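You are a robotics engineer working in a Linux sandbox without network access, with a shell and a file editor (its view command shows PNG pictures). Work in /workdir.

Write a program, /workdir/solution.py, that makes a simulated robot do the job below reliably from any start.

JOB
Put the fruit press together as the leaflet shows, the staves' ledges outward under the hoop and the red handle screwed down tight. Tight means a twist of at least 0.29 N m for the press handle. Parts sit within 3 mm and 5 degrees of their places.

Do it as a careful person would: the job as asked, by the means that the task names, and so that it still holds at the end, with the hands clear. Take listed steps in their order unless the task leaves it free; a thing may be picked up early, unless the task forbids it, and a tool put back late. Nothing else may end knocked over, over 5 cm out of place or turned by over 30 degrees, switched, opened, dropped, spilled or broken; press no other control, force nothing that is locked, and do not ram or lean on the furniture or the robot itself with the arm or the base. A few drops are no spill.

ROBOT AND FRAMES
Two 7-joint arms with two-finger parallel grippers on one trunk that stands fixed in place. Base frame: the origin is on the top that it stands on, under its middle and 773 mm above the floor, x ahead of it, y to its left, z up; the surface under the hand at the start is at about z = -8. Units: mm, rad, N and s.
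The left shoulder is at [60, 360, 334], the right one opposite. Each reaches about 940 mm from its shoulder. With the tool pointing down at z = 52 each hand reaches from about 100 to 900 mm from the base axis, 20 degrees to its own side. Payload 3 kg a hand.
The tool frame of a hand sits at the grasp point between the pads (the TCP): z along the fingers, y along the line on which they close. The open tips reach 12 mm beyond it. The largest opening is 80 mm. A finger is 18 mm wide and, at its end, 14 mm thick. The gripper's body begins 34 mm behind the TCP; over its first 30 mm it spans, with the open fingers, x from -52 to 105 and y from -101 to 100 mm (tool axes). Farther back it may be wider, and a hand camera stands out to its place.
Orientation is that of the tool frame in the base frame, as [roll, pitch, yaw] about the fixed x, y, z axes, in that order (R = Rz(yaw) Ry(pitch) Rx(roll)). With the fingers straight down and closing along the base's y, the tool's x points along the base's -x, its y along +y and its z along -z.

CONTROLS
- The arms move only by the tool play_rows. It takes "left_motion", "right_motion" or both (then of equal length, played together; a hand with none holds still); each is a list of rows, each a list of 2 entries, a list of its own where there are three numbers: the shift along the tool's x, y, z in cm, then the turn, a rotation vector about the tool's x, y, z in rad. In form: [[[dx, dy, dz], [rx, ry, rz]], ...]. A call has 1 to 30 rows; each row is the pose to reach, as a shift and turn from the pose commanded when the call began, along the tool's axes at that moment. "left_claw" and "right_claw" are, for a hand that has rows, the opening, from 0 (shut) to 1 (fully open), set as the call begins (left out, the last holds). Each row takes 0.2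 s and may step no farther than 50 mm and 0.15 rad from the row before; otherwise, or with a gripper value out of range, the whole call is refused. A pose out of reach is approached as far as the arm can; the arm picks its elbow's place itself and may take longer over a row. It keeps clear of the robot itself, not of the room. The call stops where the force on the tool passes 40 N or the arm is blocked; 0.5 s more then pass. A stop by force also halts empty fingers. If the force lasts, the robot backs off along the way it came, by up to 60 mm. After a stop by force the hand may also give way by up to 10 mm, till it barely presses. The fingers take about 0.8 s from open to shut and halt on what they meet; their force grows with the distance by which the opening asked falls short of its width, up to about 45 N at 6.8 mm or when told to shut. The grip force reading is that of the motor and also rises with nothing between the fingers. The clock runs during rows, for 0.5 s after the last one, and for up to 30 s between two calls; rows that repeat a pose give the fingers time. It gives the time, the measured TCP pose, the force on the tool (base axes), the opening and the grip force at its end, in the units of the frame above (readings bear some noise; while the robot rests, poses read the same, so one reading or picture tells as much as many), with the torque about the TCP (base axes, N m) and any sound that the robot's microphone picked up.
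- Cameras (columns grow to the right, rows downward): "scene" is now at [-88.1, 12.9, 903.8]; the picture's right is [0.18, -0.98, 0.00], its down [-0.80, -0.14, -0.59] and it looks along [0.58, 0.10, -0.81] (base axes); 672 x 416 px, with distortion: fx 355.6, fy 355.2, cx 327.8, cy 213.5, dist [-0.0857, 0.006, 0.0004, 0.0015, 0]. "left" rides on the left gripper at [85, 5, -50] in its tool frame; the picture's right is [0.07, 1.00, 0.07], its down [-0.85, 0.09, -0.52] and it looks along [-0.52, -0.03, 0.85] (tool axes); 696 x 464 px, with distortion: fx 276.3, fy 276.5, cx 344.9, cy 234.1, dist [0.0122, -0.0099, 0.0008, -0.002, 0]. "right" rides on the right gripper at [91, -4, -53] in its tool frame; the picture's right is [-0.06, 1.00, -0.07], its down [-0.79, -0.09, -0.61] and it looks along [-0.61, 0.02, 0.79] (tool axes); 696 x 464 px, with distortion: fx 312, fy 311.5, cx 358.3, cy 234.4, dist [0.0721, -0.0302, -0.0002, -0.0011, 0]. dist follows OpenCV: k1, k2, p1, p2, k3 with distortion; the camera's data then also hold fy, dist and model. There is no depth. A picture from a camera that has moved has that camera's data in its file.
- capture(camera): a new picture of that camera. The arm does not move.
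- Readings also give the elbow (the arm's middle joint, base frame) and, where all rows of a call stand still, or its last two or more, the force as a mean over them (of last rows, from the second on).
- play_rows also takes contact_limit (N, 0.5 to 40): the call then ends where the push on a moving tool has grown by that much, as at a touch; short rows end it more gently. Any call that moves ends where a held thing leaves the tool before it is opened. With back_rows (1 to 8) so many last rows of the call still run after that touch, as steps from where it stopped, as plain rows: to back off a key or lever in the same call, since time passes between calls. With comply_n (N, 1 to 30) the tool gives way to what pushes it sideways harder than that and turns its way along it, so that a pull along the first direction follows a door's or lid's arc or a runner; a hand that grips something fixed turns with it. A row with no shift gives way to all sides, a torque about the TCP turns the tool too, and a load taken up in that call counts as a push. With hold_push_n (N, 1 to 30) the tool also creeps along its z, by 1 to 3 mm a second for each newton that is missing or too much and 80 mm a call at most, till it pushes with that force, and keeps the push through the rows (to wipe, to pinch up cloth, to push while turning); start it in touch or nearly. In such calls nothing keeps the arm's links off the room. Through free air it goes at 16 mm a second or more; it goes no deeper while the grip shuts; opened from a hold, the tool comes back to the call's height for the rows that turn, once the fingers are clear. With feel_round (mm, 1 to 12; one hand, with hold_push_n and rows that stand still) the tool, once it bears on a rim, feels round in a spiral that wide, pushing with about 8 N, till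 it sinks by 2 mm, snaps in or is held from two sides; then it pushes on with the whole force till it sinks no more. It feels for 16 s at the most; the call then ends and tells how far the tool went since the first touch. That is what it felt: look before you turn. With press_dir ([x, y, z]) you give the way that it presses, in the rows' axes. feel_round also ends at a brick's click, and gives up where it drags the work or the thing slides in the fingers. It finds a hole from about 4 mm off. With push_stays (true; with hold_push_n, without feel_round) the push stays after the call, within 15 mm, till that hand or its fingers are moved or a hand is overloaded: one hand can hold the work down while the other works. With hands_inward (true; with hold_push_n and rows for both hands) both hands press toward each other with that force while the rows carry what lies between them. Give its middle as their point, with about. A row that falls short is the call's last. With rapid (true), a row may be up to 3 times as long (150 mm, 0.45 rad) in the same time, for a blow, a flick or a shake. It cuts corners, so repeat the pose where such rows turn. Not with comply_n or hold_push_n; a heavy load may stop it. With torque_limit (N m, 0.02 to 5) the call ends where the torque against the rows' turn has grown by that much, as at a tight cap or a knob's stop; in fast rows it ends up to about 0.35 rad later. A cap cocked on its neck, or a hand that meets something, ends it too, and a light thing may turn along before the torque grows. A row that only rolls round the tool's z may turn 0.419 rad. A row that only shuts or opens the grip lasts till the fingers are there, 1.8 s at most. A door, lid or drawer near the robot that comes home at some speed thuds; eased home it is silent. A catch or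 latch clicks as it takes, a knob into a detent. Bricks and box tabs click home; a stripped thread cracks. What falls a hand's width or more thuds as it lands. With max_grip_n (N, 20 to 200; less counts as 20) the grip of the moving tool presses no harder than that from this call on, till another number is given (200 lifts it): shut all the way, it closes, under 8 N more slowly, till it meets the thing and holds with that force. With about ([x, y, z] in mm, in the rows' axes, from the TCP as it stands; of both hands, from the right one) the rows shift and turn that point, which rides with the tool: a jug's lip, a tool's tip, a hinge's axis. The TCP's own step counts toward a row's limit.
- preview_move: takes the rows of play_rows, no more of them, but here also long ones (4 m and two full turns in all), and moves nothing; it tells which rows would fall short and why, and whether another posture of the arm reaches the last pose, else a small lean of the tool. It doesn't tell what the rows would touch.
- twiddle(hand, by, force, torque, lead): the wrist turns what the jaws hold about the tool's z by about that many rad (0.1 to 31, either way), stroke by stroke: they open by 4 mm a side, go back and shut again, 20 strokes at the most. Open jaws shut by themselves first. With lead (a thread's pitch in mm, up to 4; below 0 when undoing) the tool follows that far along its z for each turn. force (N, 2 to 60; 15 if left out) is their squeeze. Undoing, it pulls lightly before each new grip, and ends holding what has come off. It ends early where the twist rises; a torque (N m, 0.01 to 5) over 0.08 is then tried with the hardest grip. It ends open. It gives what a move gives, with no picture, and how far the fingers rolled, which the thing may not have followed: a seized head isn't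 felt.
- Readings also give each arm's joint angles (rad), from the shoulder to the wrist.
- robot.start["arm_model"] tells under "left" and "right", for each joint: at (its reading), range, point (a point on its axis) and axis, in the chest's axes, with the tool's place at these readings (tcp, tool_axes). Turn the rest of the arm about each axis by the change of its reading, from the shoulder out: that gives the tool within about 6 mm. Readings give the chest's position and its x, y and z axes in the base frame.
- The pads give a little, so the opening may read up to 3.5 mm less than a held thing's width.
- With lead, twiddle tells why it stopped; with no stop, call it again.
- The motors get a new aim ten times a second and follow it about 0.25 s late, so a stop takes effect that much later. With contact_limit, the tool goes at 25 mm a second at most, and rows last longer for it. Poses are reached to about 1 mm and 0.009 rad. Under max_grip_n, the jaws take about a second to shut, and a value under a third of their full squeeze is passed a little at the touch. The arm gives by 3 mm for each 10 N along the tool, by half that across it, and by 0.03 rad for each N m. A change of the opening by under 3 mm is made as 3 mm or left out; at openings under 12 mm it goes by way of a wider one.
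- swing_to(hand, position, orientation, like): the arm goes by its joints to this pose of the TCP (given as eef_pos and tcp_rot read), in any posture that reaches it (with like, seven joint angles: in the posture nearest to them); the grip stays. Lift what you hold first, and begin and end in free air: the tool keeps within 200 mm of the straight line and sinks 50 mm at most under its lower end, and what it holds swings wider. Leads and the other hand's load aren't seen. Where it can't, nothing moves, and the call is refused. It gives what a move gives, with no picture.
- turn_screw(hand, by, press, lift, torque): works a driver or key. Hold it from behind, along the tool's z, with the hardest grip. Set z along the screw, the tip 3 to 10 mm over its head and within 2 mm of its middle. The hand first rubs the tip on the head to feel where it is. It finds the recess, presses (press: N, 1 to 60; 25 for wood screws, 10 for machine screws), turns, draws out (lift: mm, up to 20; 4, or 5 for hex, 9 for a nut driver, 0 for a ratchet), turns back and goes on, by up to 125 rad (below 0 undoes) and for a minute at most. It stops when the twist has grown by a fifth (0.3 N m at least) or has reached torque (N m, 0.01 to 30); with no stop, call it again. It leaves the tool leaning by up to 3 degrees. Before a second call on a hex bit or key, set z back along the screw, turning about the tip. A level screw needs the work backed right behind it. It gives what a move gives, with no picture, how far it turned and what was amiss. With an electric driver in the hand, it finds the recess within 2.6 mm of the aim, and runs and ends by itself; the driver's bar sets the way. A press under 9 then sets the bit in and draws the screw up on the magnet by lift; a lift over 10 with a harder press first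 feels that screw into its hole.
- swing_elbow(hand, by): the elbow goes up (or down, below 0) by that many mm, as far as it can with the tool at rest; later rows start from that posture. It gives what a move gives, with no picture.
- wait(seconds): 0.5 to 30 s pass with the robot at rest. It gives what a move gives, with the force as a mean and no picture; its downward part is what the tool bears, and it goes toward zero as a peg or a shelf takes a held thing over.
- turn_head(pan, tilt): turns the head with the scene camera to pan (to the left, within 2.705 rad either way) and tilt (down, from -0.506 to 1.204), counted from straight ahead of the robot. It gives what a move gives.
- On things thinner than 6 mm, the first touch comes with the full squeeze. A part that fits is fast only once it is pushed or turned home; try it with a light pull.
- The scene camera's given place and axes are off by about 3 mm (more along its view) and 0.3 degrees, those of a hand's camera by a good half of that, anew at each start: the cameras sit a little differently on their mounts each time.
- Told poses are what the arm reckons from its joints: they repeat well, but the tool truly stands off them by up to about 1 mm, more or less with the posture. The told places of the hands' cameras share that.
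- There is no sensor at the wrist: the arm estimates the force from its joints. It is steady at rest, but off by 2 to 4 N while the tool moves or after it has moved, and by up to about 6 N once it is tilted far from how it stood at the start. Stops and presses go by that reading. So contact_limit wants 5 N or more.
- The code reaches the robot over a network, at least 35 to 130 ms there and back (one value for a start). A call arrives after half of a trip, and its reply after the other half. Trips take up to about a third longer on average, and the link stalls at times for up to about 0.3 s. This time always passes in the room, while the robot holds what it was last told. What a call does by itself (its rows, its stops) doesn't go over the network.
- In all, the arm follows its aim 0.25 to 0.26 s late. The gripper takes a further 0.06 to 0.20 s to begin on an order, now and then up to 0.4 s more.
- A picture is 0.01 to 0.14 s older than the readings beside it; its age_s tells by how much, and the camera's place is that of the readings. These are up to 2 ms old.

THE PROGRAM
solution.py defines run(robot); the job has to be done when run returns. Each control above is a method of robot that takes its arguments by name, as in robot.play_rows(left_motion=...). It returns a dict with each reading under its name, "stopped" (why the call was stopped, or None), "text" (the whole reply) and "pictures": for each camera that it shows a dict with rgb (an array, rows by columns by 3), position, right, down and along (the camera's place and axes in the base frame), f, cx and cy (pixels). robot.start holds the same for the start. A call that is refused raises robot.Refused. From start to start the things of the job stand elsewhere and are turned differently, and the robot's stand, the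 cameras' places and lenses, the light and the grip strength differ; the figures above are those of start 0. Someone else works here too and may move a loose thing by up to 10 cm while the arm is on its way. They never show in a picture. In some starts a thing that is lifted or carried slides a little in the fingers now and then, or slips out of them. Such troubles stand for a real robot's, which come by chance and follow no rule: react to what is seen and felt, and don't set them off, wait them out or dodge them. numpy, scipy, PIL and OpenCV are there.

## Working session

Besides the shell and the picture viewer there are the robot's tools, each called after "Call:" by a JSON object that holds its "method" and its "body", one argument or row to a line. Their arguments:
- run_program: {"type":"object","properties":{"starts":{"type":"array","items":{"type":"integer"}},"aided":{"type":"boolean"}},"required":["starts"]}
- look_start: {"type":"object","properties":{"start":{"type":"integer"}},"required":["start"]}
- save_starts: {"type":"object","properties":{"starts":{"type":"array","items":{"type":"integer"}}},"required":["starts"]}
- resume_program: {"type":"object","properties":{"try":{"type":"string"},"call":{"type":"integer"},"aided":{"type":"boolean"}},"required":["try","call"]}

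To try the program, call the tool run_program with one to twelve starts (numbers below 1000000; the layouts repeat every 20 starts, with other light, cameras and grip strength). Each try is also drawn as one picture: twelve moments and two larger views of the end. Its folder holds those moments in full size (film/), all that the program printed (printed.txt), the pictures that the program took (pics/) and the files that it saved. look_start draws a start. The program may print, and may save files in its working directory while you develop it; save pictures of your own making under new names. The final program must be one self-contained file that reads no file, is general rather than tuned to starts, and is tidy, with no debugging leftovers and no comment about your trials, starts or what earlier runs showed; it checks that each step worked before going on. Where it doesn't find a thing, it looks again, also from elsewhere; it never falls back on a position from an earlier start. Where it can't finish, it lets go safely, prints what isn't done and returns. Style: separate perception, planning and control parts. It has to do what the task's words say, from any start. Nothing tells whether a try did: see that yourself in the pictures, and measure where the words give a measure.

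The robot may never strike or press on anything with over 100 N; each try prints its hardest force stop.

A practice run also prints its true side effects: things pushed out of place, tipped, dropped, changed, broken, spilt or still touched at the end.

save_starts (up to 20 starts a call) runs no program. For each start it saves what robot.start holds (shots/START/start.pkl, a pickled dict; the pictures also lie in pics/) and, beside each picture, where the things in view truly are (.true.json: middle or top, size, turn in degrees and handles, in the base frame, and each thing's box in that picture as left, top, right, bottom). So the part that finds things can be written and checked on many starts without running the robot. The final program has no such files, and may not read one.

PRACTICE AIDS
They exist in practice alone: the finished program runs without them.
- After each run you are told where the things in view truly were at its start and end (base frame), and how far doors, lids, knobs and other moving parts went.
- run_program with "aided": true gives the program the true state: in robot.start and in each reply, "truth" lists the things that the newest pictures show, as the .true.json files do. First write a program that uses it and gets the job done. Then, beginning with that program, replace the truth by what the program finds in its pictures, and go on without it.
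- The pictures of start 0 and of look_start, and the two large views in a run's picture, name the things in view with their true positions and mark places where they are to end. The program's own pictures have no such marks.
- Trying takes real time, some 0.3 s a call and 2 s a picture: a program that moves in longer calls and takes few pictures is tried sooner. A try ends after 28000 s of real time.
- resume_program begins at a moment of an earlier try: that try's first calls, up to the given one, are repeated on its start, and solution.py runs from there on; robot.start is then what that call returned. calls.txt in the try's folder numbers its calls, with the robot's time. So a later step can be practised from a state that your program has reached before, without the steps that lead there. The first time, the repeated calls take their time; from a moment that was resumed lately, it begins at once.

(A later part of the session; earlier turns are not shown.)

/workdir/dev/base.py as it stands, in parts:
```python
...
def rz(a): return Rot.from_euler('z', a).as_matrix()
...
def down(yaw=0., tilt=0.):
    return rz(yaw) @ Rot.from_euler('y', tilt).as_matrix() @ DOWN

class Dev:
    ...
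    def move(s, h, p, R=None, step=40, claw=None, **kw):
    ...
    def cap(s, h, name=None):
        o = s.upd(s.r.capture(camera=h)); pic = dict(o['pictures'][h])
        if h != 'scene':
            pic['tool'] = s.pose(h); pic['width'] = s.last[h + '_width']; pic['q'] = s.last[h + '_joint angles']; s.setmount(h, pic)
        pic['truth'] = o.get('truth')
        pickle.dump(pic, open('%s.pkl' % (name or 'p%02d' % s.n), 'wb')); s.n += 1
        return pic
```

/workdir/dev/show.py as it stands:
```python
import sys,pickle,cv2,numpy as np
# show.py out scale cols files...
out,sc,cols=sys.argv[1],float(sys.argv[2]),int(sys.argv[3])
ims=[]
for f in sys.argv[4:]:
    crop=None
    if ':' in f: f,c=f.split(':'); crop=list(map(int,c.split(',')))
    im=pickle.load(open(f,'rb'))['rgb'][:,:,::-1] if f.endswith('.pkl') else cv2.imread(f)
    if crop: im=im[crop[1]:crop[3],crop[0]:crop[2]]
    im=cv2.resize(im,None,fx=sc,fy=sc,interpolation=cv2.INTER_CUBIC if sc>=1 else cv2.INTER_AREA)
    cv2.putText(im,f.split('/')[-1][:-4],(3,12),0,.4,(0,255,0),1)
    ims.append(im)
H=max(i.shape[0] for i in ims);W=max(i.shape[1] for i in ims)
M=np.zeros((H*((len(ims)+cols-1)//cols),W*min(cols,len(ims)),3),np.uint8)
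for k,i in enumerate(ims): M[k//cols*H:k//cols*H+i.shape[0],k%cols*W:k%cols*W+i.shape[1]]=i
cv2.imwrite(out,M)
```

View /workdir/v/l1.png

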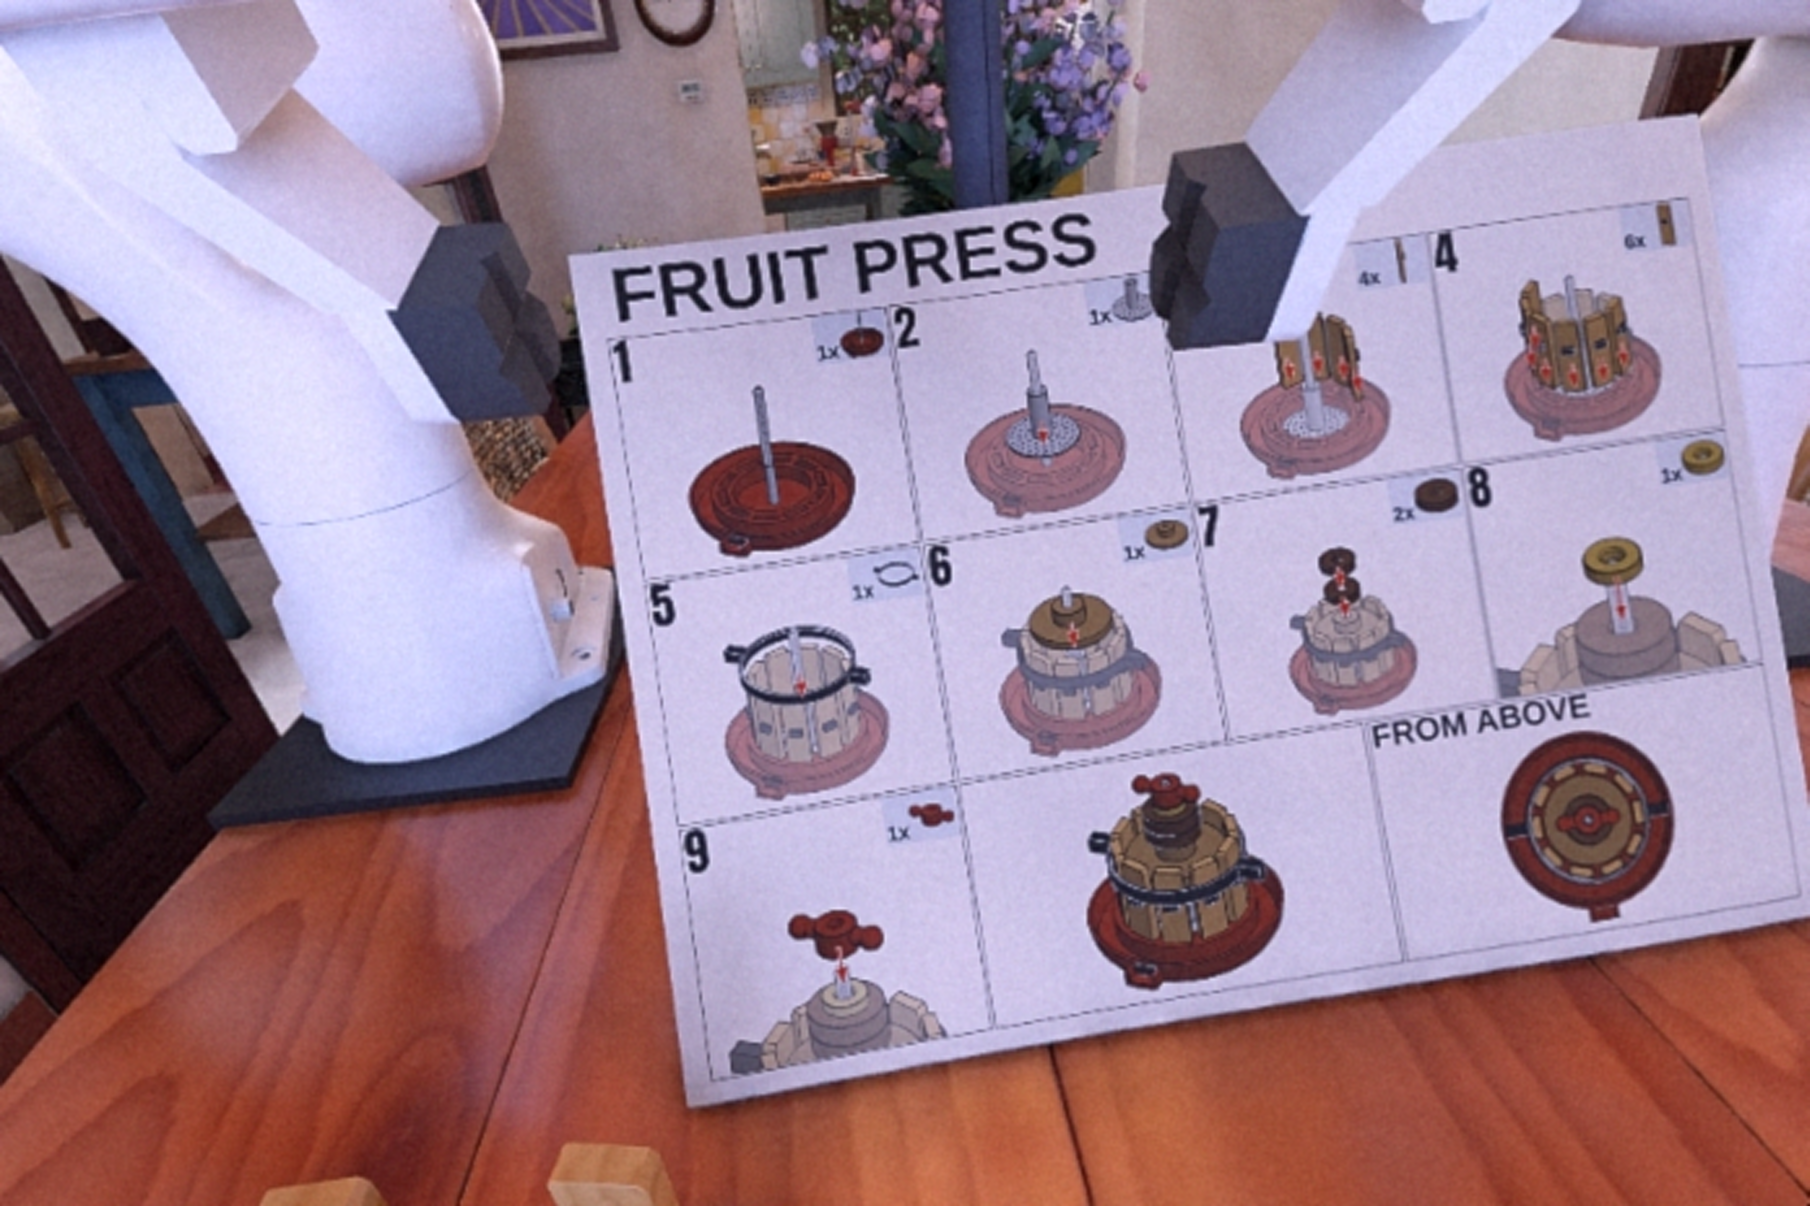

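View /workdir/v/l2.png

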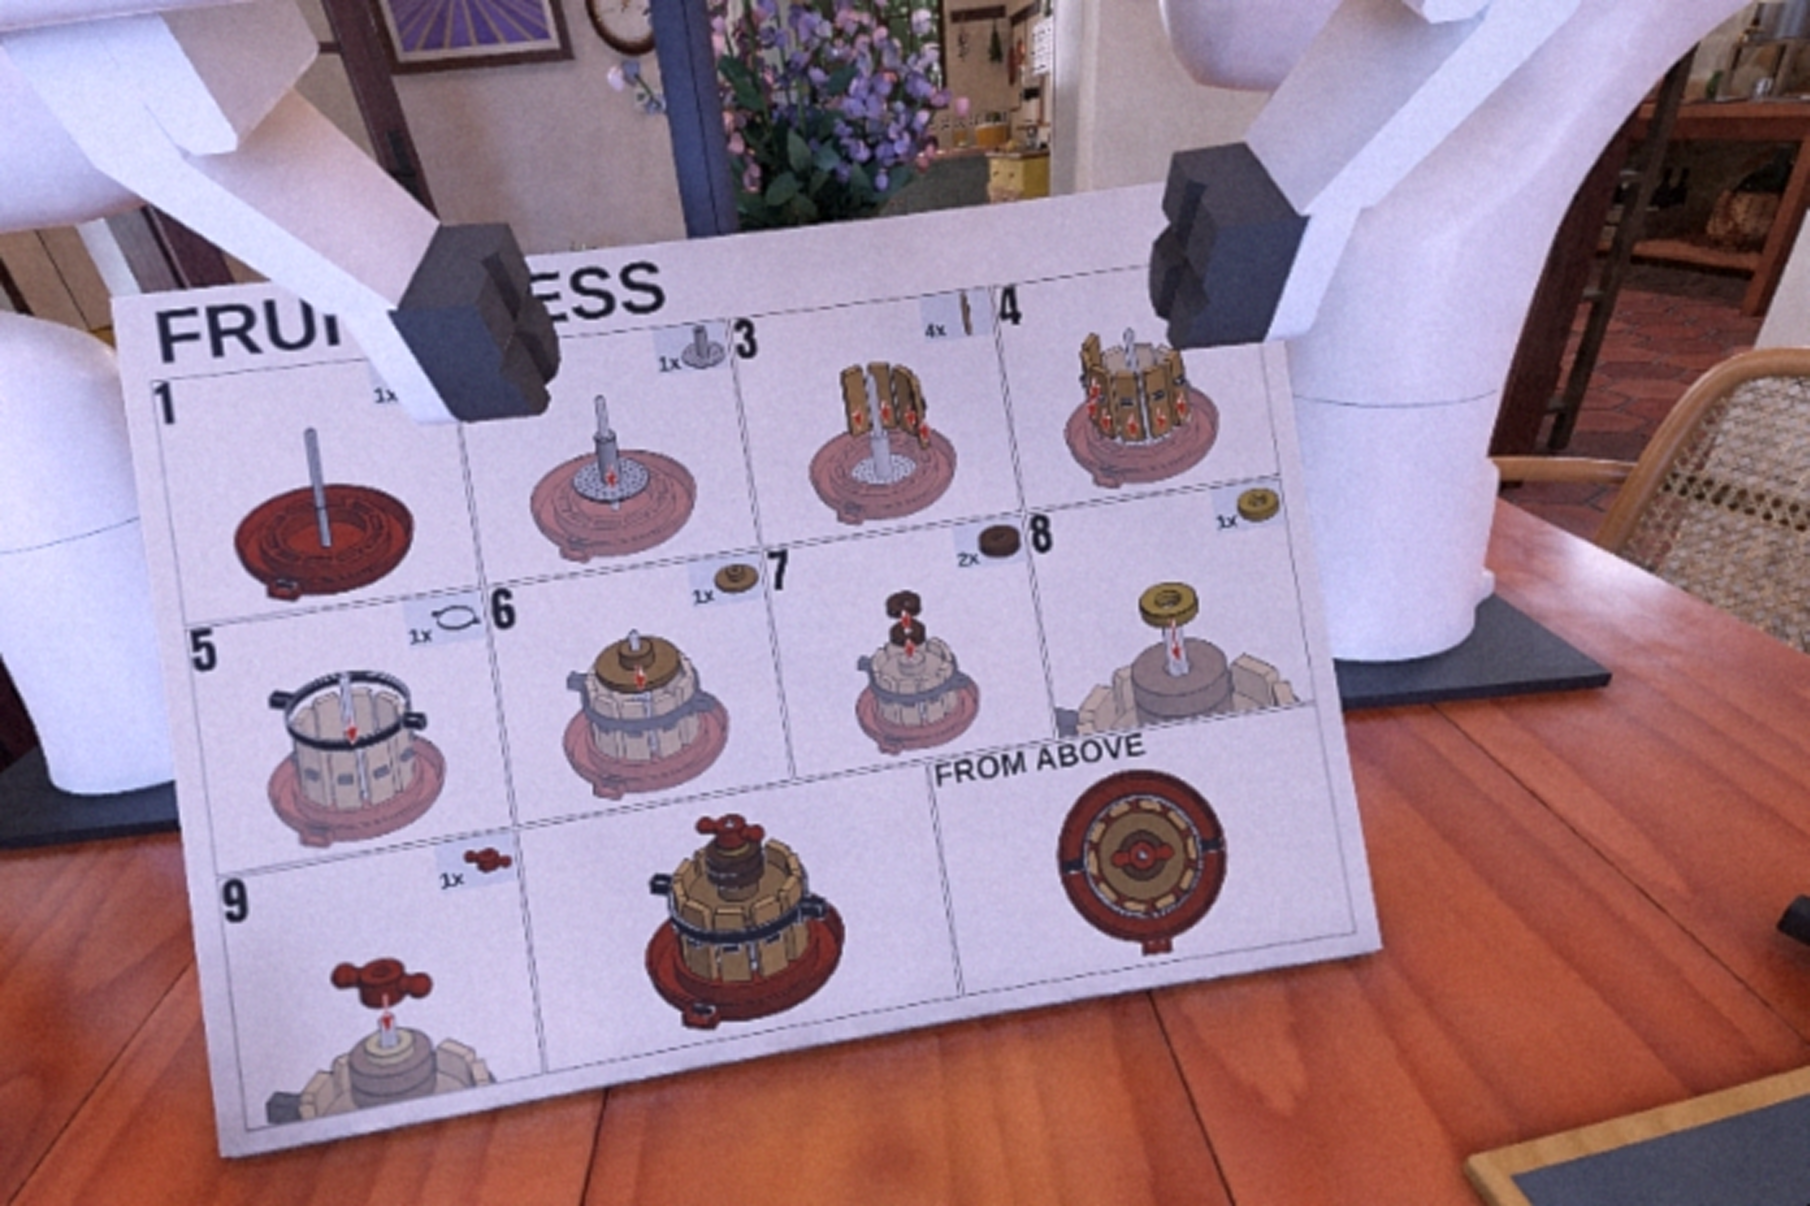

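View /workdir/v/a.png

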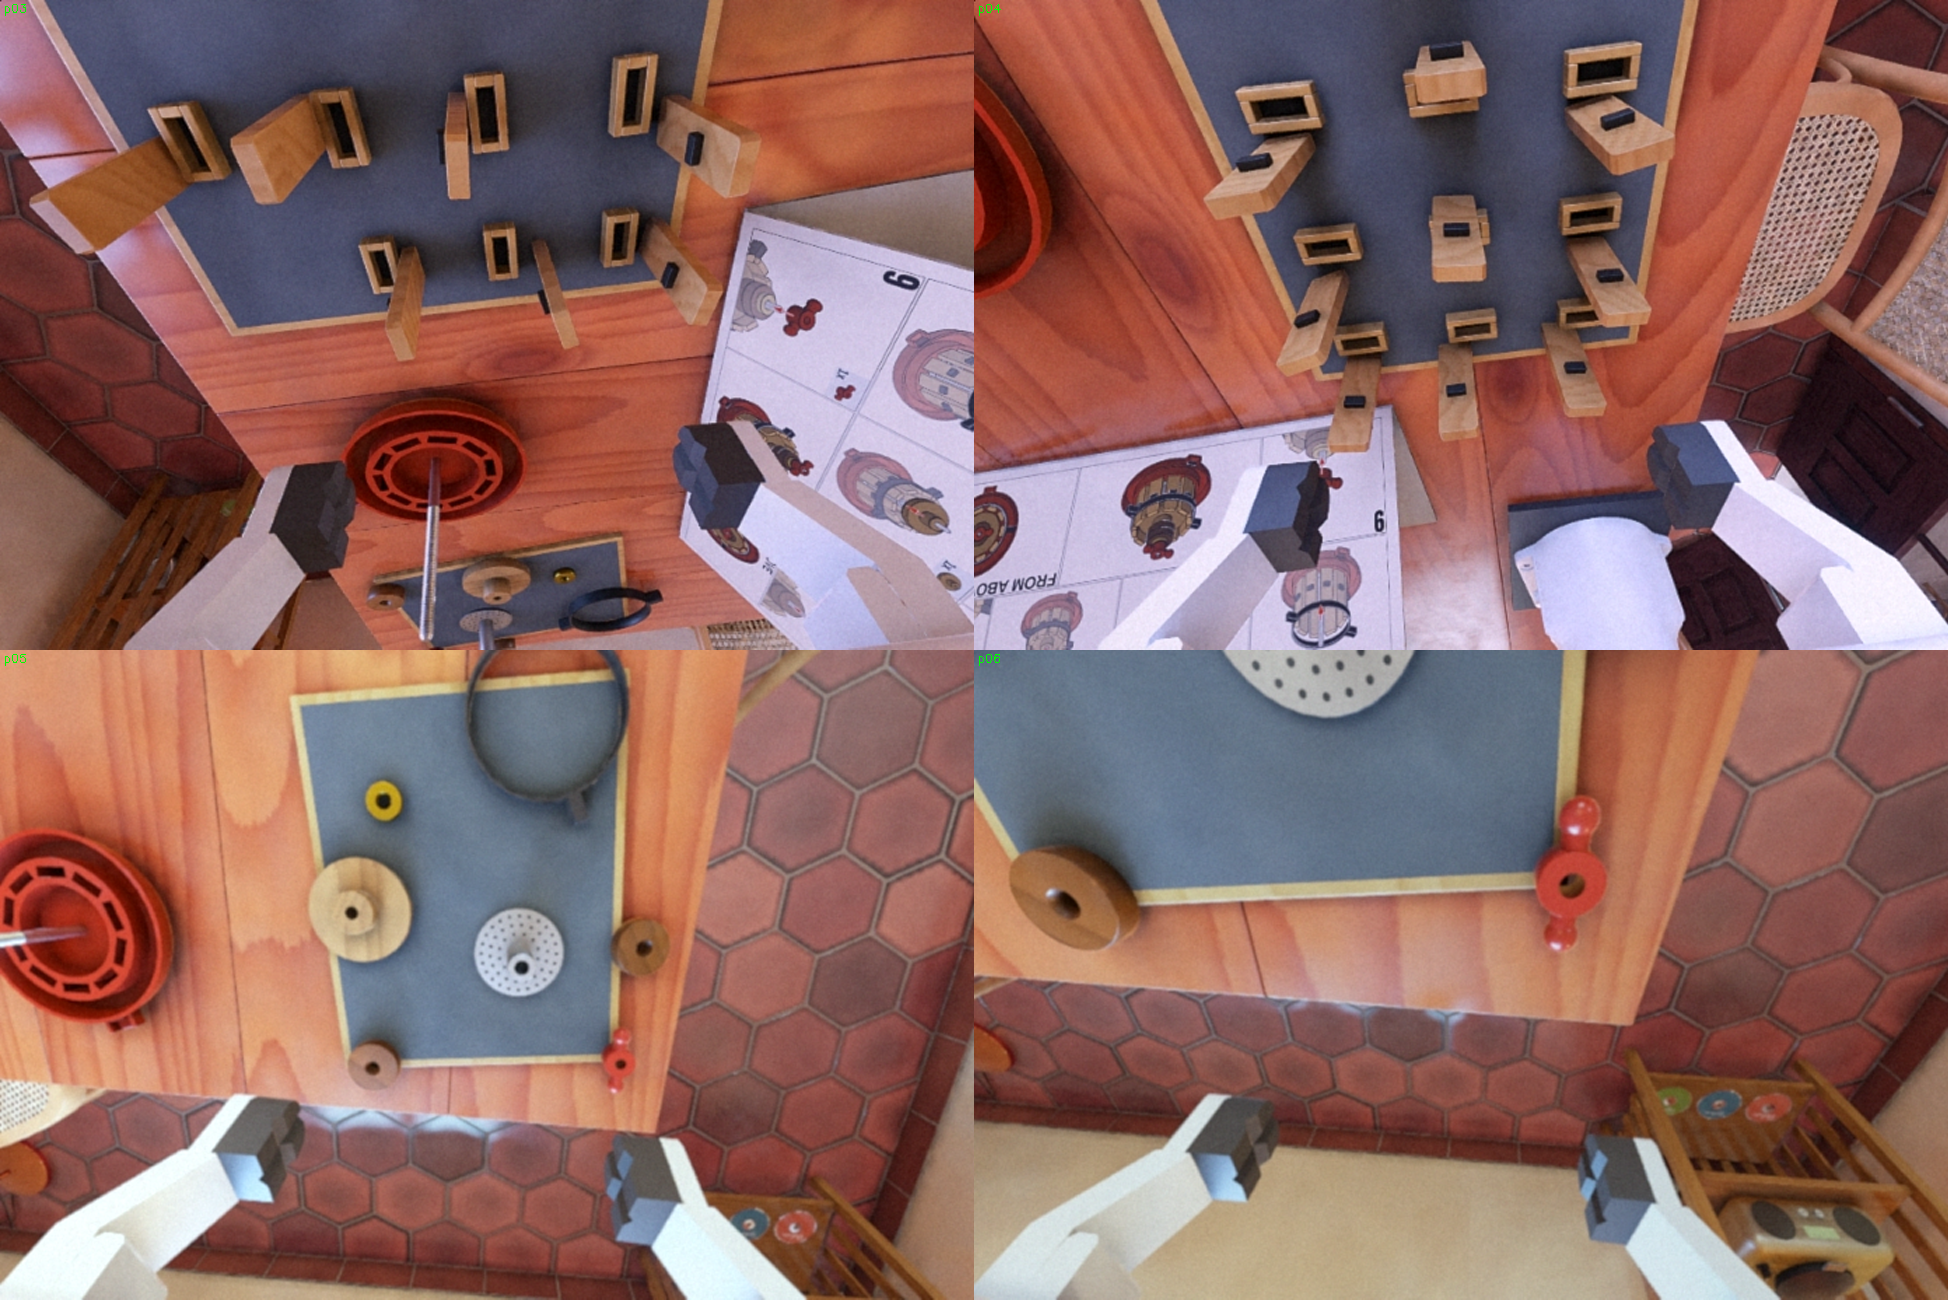

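View /workdir/v/b.png

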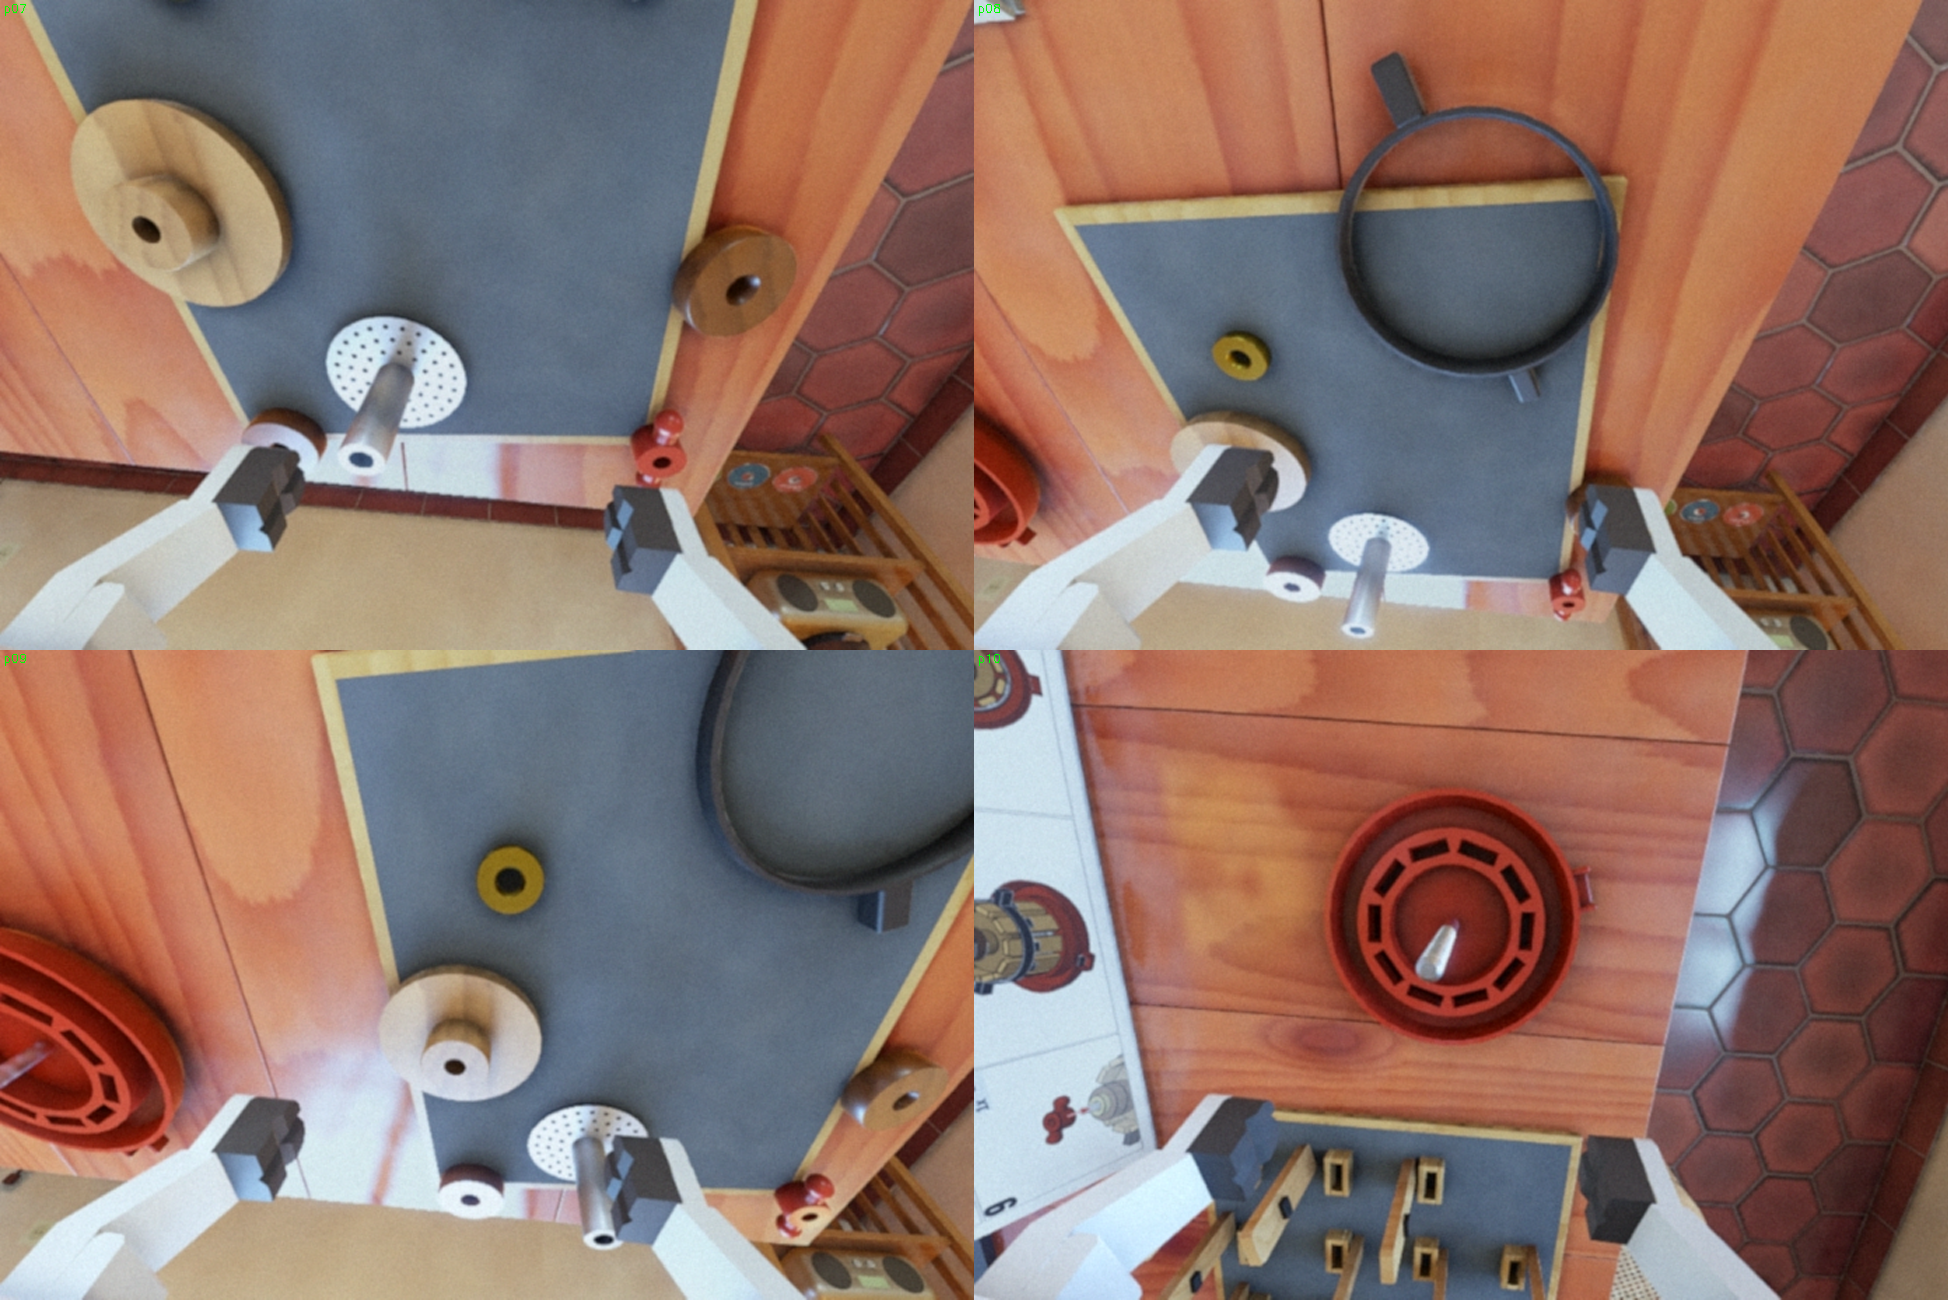

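```bash
cd /workdir; cat > dev/e2.py <<'EOF'
def run(robot):
    d = Dev(robot)
    d.move('left', [520, 120, 330], down(0))
    d.move('right', [520, -230, 330], down(np.pi / 2, -1.0))
    d.move('right', [520, -120, 400], down(np.pi / 2, -0.91))
    d.cap('right', 'hand_side')
    d.move('left', [520, 60, 330], down(np.pi / 2), claw=24)
    d.cap('right', 'hand_cam')
    d.move('left', [520, 150, 330], down(0))
    d.move('left', [520, 60, 330], down(-np.pi / 2))
    d.cap('right', 'hand_front')
    d.move('left', [520, 380, 330], down(0), claw=80)
    d.move('right', [500, -130, 300], down(np.pi / 2))
    c = np.array([566, 47, 0.])
    for k, yaw in enumerate([0, 1.57, 3.14]):
        d.move('right', c + [0, 0, 200], down(yaw))
        d.move('right', c + [0, 0, 130] + rz(yaw) @ [10, 0, 0], down(yaw))
        d.cap('right', 'pan%d' % k)
    d.move('right', c + [0, 0, 200], down(1.57))
    d.move('right', c + [0, -75, 200], down(1.57))
    d.move('right', c + [0, -75, 95], down(1.57))
    d.cap('right', 'pan3')
    d.move('right', c + [0, -75, 200], down(1.57))
    d.move('right', [661, -226, 200], down(3.14))
    d.move('right', [661, -226, 110], down(3.14))
    d.cap('right', 'st0')
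    d.move('right', [661, -226, 110], down(1.57))
    d.cap('right', 'st1')
    d.move('right', [661, -226, 110], down(0))
    d.cap('right', 'st2')
EOF
cat dev/base.py dev/e2.py > solution.py
```

```text
(no output)
```

Call:
{"method": "run_program", "body": {
  "starts": [0],
  "aided": true
}}

```text
start 0: the program ran to its end; ended at 56 s after 32 calls; force stops 0; side effects: none; picture: runs/004_start0/film.png
truly, at the start (base frame, mm): fruit press pan middle [571.0, 49.0, 67.0], turned 111.0 degrees; press drain plate middle [552.0, 426.0, 28.0], turned -160.0 degrees; press stave middle [409.0, -303.0, 41.0], turned 84.0 degrees; press stave middle [400.0, -226.0, 41.0], turned 93.0 degrees; press stave middle [399.0, -159.0, 41.0], turned 81.0 degrees; press stave middle [477.0, -318.0, 41.0], turned 88.0 degrees; press stave middle [512.0, -237.0, 41.0], turned 86.0 degrees; press stave middle [468.0, -151.0, 41.0], turned 107.0 degrees; press stave middle [556.0, -312.0, 41.0], turned 102.0 degrees; press stave middle [586.0, -241.0, 41.0], turned 92.0 degrees; press stave middle [551.0, -154.0, 41.0], turned 95.0 degrees; press stave middle [661.0, -226.0, 41.0], turned 101.0 degrees; press hoop middle [376.0, 427.0, 6.0], turned -153.0 degrees; pressing plate middle [527.0, 293.0, 13.0], turned 2.0 degrees; round press block middle [666.0, 306.0, 6.0], turned -122.0 degrees; round press block middle [537.0, 525.0, 3.0], turned -147.0 degrees
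truly, at the end (base frame, mm): fruit press pan middle [571.0, 49.0, 67.0], turned 111.0 degrees; press drain plate middle [552.0, 426.0, 28.0], turned -160.0 degrees; press stave middle [409.0, -303.0, 41.0], turned 84.0 degrees; press stave middle [400.0, -226.0, 41.0], turned 93.0 degrees; press stave middle [399.0, -159.0, 41.0], turned 81.0 degrees; press stave middle [477.0, -318.0, 41.0], turned 88.0 degrees; press stave middle [512.0, -237.0, 41.0], turned 86.0 degrees; press stave middle [468.0, -151.0, 41.0], turned 107.0 degrees; press stave middle [556.0, -312.0, 41.0], turned 102.0 degrees; press stave middle [586.0, -241.0, 41.0], turned 92.0 degrees; press stave middle [551.0, -154.0, 41.0], turned 95.0 degrees; press stave middle [661.0, -226.0, 41.0], turned 101.0 degrees; press hoop middle [376.0, 427.0, 6.0], turned -153.0 degrees; pressing plate middle [527.0, 293.0, 13.0], turned 2.0 degrees; round press block middle [666.0, 306.0, 6.0], turned -122.0 degrees; round press block middle [537.0, 525.0, 3.0], turned -147.0 degrees
.0, -0.9] T [-0.24, 0.04, 0.01] w 23.8 0.1 None
move [520 150 330] left t=15.2 [520.2, 150.3, 329.7] [3.136, 0.0, 3.135] F [-1.6, 0.2, 0.7] T [-0.03, -0.16, -0.05] w 23.8 0.0 None
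move [520  60 330] left t=18.4 [519.7, 59.0, 330.5] [3.136, -0.002, 1.571] F [0.6, 1.5, -0.6] T [-0.26, 0.3, -0.01] w 23.8 0.1 None
move [520 380 330] left t=21.7 [519.3, 380.9, 328.7] [-3.134, -0.004, -3.136] F [-0.1, -0.2, 0.1] T [0.01, 0.12, 0.11] w 80.0 0.1 None
move [ 500 -130  300] right t=24.1 [500.5, -130.5, 300.3] [-3.134, 0.004, -1.573] F [-0.4, 0.6, -1.5] T [0.07, -0.04, 0.02] w 80.0 0.0 None
move [566.  47. 200.] right t=27.3 [564.4, 47.9, 198.9] [-3.136, -0.005, -3.139] F [1.5, 1.1, -1.0] T [-0.15, 0.16, 0.04] w 80.0 0.1 None
move [576.  47. 130.] right t=28.4 [576.1, 46.5, 129.8] [3.137, 0.0, -3.139] F [-0.3, 0.1, -1.2] T [-0.03, 0.04, 0.24] w 80.0 0.1 None
move [566.  47. 200.] right t=31.8 [566.7, 47.4, 200.6] [-3.138, -0.002, -1.571] F [0.7, 2.4, -0.6] T [-0.28, -0.08, 0.18] w 80.0 0.1 None
move [566.  57. 130.] right t=32.8 [565.3, 56.7, 129.4] [3.138, -0.002, -1.573] F [-0.2, 1.4, -0.1] T [-0.13, -0.27, -0.01] w 80.0 0.1 None
move [566.  47. 200.] right t=36.1 [565.8, 47.0, 199.7] [3.141, 0.002, 0.001] F [0.3, 0.0, -1.8] T [0.0, -0.1, 0.14] w 80.0 0.0 None
move [556.  47. 130.] right t=37.3 [556.2, 47.8, 130.4] [-3.142, 0.0, -0.002] F [-0.7, 1.4, -1.3] T [-0.15, -0.11, 0.05] w 80.0 0.0 None
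move [566.  47. 200.] right t=40.6 [566.4, 46.1, 199.9] [3.14, 0.003, -1.576] F [1.2, 0.0, -0.4] T [0.09, -0.01, 0.23] w 80.0 0.0 None
move [566. -28. 200.] right t=41.7 [565.5, -28.5, 199.8] [-3.138, -0.001, -1.573] F [-0.2, 0.8, 1.1] T [0.04, -0.08, 0.09] w 80.0 0.2 None
move [566. -28.  95.] right t=43.0 [565.9, -27.2, 94.9] [-3.138, 0.0, -1.571] F [0.9, 1.4, 0.4] T [-0.04, -0.01, 0.12] w 80.0 0.0 None
move [566. -28. 200.] right t=44.3 [565.7, -27.9, 200.3] [3.14, 0.0, -1.569] F [-0.1, 1.4, -1.6] T [-0.09, -0.13, 0.03] w 80.0 0.1 None
move [ 661 -226  200] right t=47.5 [662.0, -226.3, 199.6] [3.14, 0.0, 0.003] F [-0.9, 1.3, 0.4] T [-0.28, -0.12, 0.09] w 80.0 0.1 None
move [ 661 -226  110] right t=48.7 [660.7, -225.8, 110.3] [3.14, 0.0, 0.0] F [1.9, 1.2, -0.4] T [-0.18, 0.21, 0.05] w 80.0 0.1 None
move [ 661 -226  110] right t=52.0 [661.0, -225.4, 110.0] [-3.142, 0.005, -1.579] F [0.7, 1.2, -0.8] T [-0.14, -0.04, 0.26] w 80.0 0.0 None
move [ 661 -226  110] right t=55.4 [661.4, -226.8, 109.8] [3.141, -0.003, 3.138] F [0.2, 0.4, -1.0] T [-0.11, -0.09, 0.06] w 80.0 0.0 None
```

```bash
cd /workdir; R=runs/004_start0; head -8 $R/printed.txt; python3 dev/show.py v/a.png 1.4 2 $R/hand_{side,cam,front}.pkl $R/pan3.pkl;  python3 dev/show.py v/b.png 2.6 3 $R/pan{0,1,2}.pkl:235,0,485,230 $R/st{0,1,2}.pkl:235,0,485,350
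```

```text
move [520 120 330] left t=1.8 [519.6, 119.5, 330.2] [3.138, 0.0, 3.141] F [0.2, 0.6, -0.5] T [0.07, 0.09, -0.04] w 80.0 0.0 None
move [ 520 -230  330] right t=5.4 [520.1, -229.8, 330.6] [3.14, 0.997, -1.569] F [-0.2, 0.6, -1.4] T [-0.18, -0.13, 0.22] w 80.0 0.0 None
move [ 520 -120  400] right t=6.8 [520.1, -119.7, 400.0] [3.136, 0.911, -1.579] F [-0.3, -0.8, -2.8] T [0.07, -0.08, 0.04] w 80.0 0.1 None
move [520  60 330] left t=11.8 [520.8, 60.4, 330.0] [3.14, -0.002, -1.566] F [-1.0, 1.0, -0.9] T [-0.24, 0.04, 0.01] w 23.8 0.1 None
move [520 150 330] left t=15.2 [520.2, 150.3, 329.7] [3.136, 0.0, 3.135] F [-1.6, 0.2, 0.7] T [-0.03, -0.16, -0.05] w 23.8 0.0 None
move [520  60 330] left t=18.4 [519.7, 59.0, 330.5] [3.136, -0.002, 1.571] F [0.6, 1.5, -0.6] T [-0.26, 0.3, -0.01] w 23.8 0.1 None
move [520 380 330] left t=21.7 [519.3, 380.9, 328.7] [-3.134, -0.004, -3.136] F [-0.1, -0.2, 0.1] T [0.01, 0.12, 0.11] w 80.0 0.1 None
move [ 500 -130  300] right t=24.1 [500.5, -130.5, 300.3] [-3.134, 0.004, -1.573] F [-0.4, 0.6, -1.5] T [0.07, -0.04, 0.02] w 80.0 0.0 None
```

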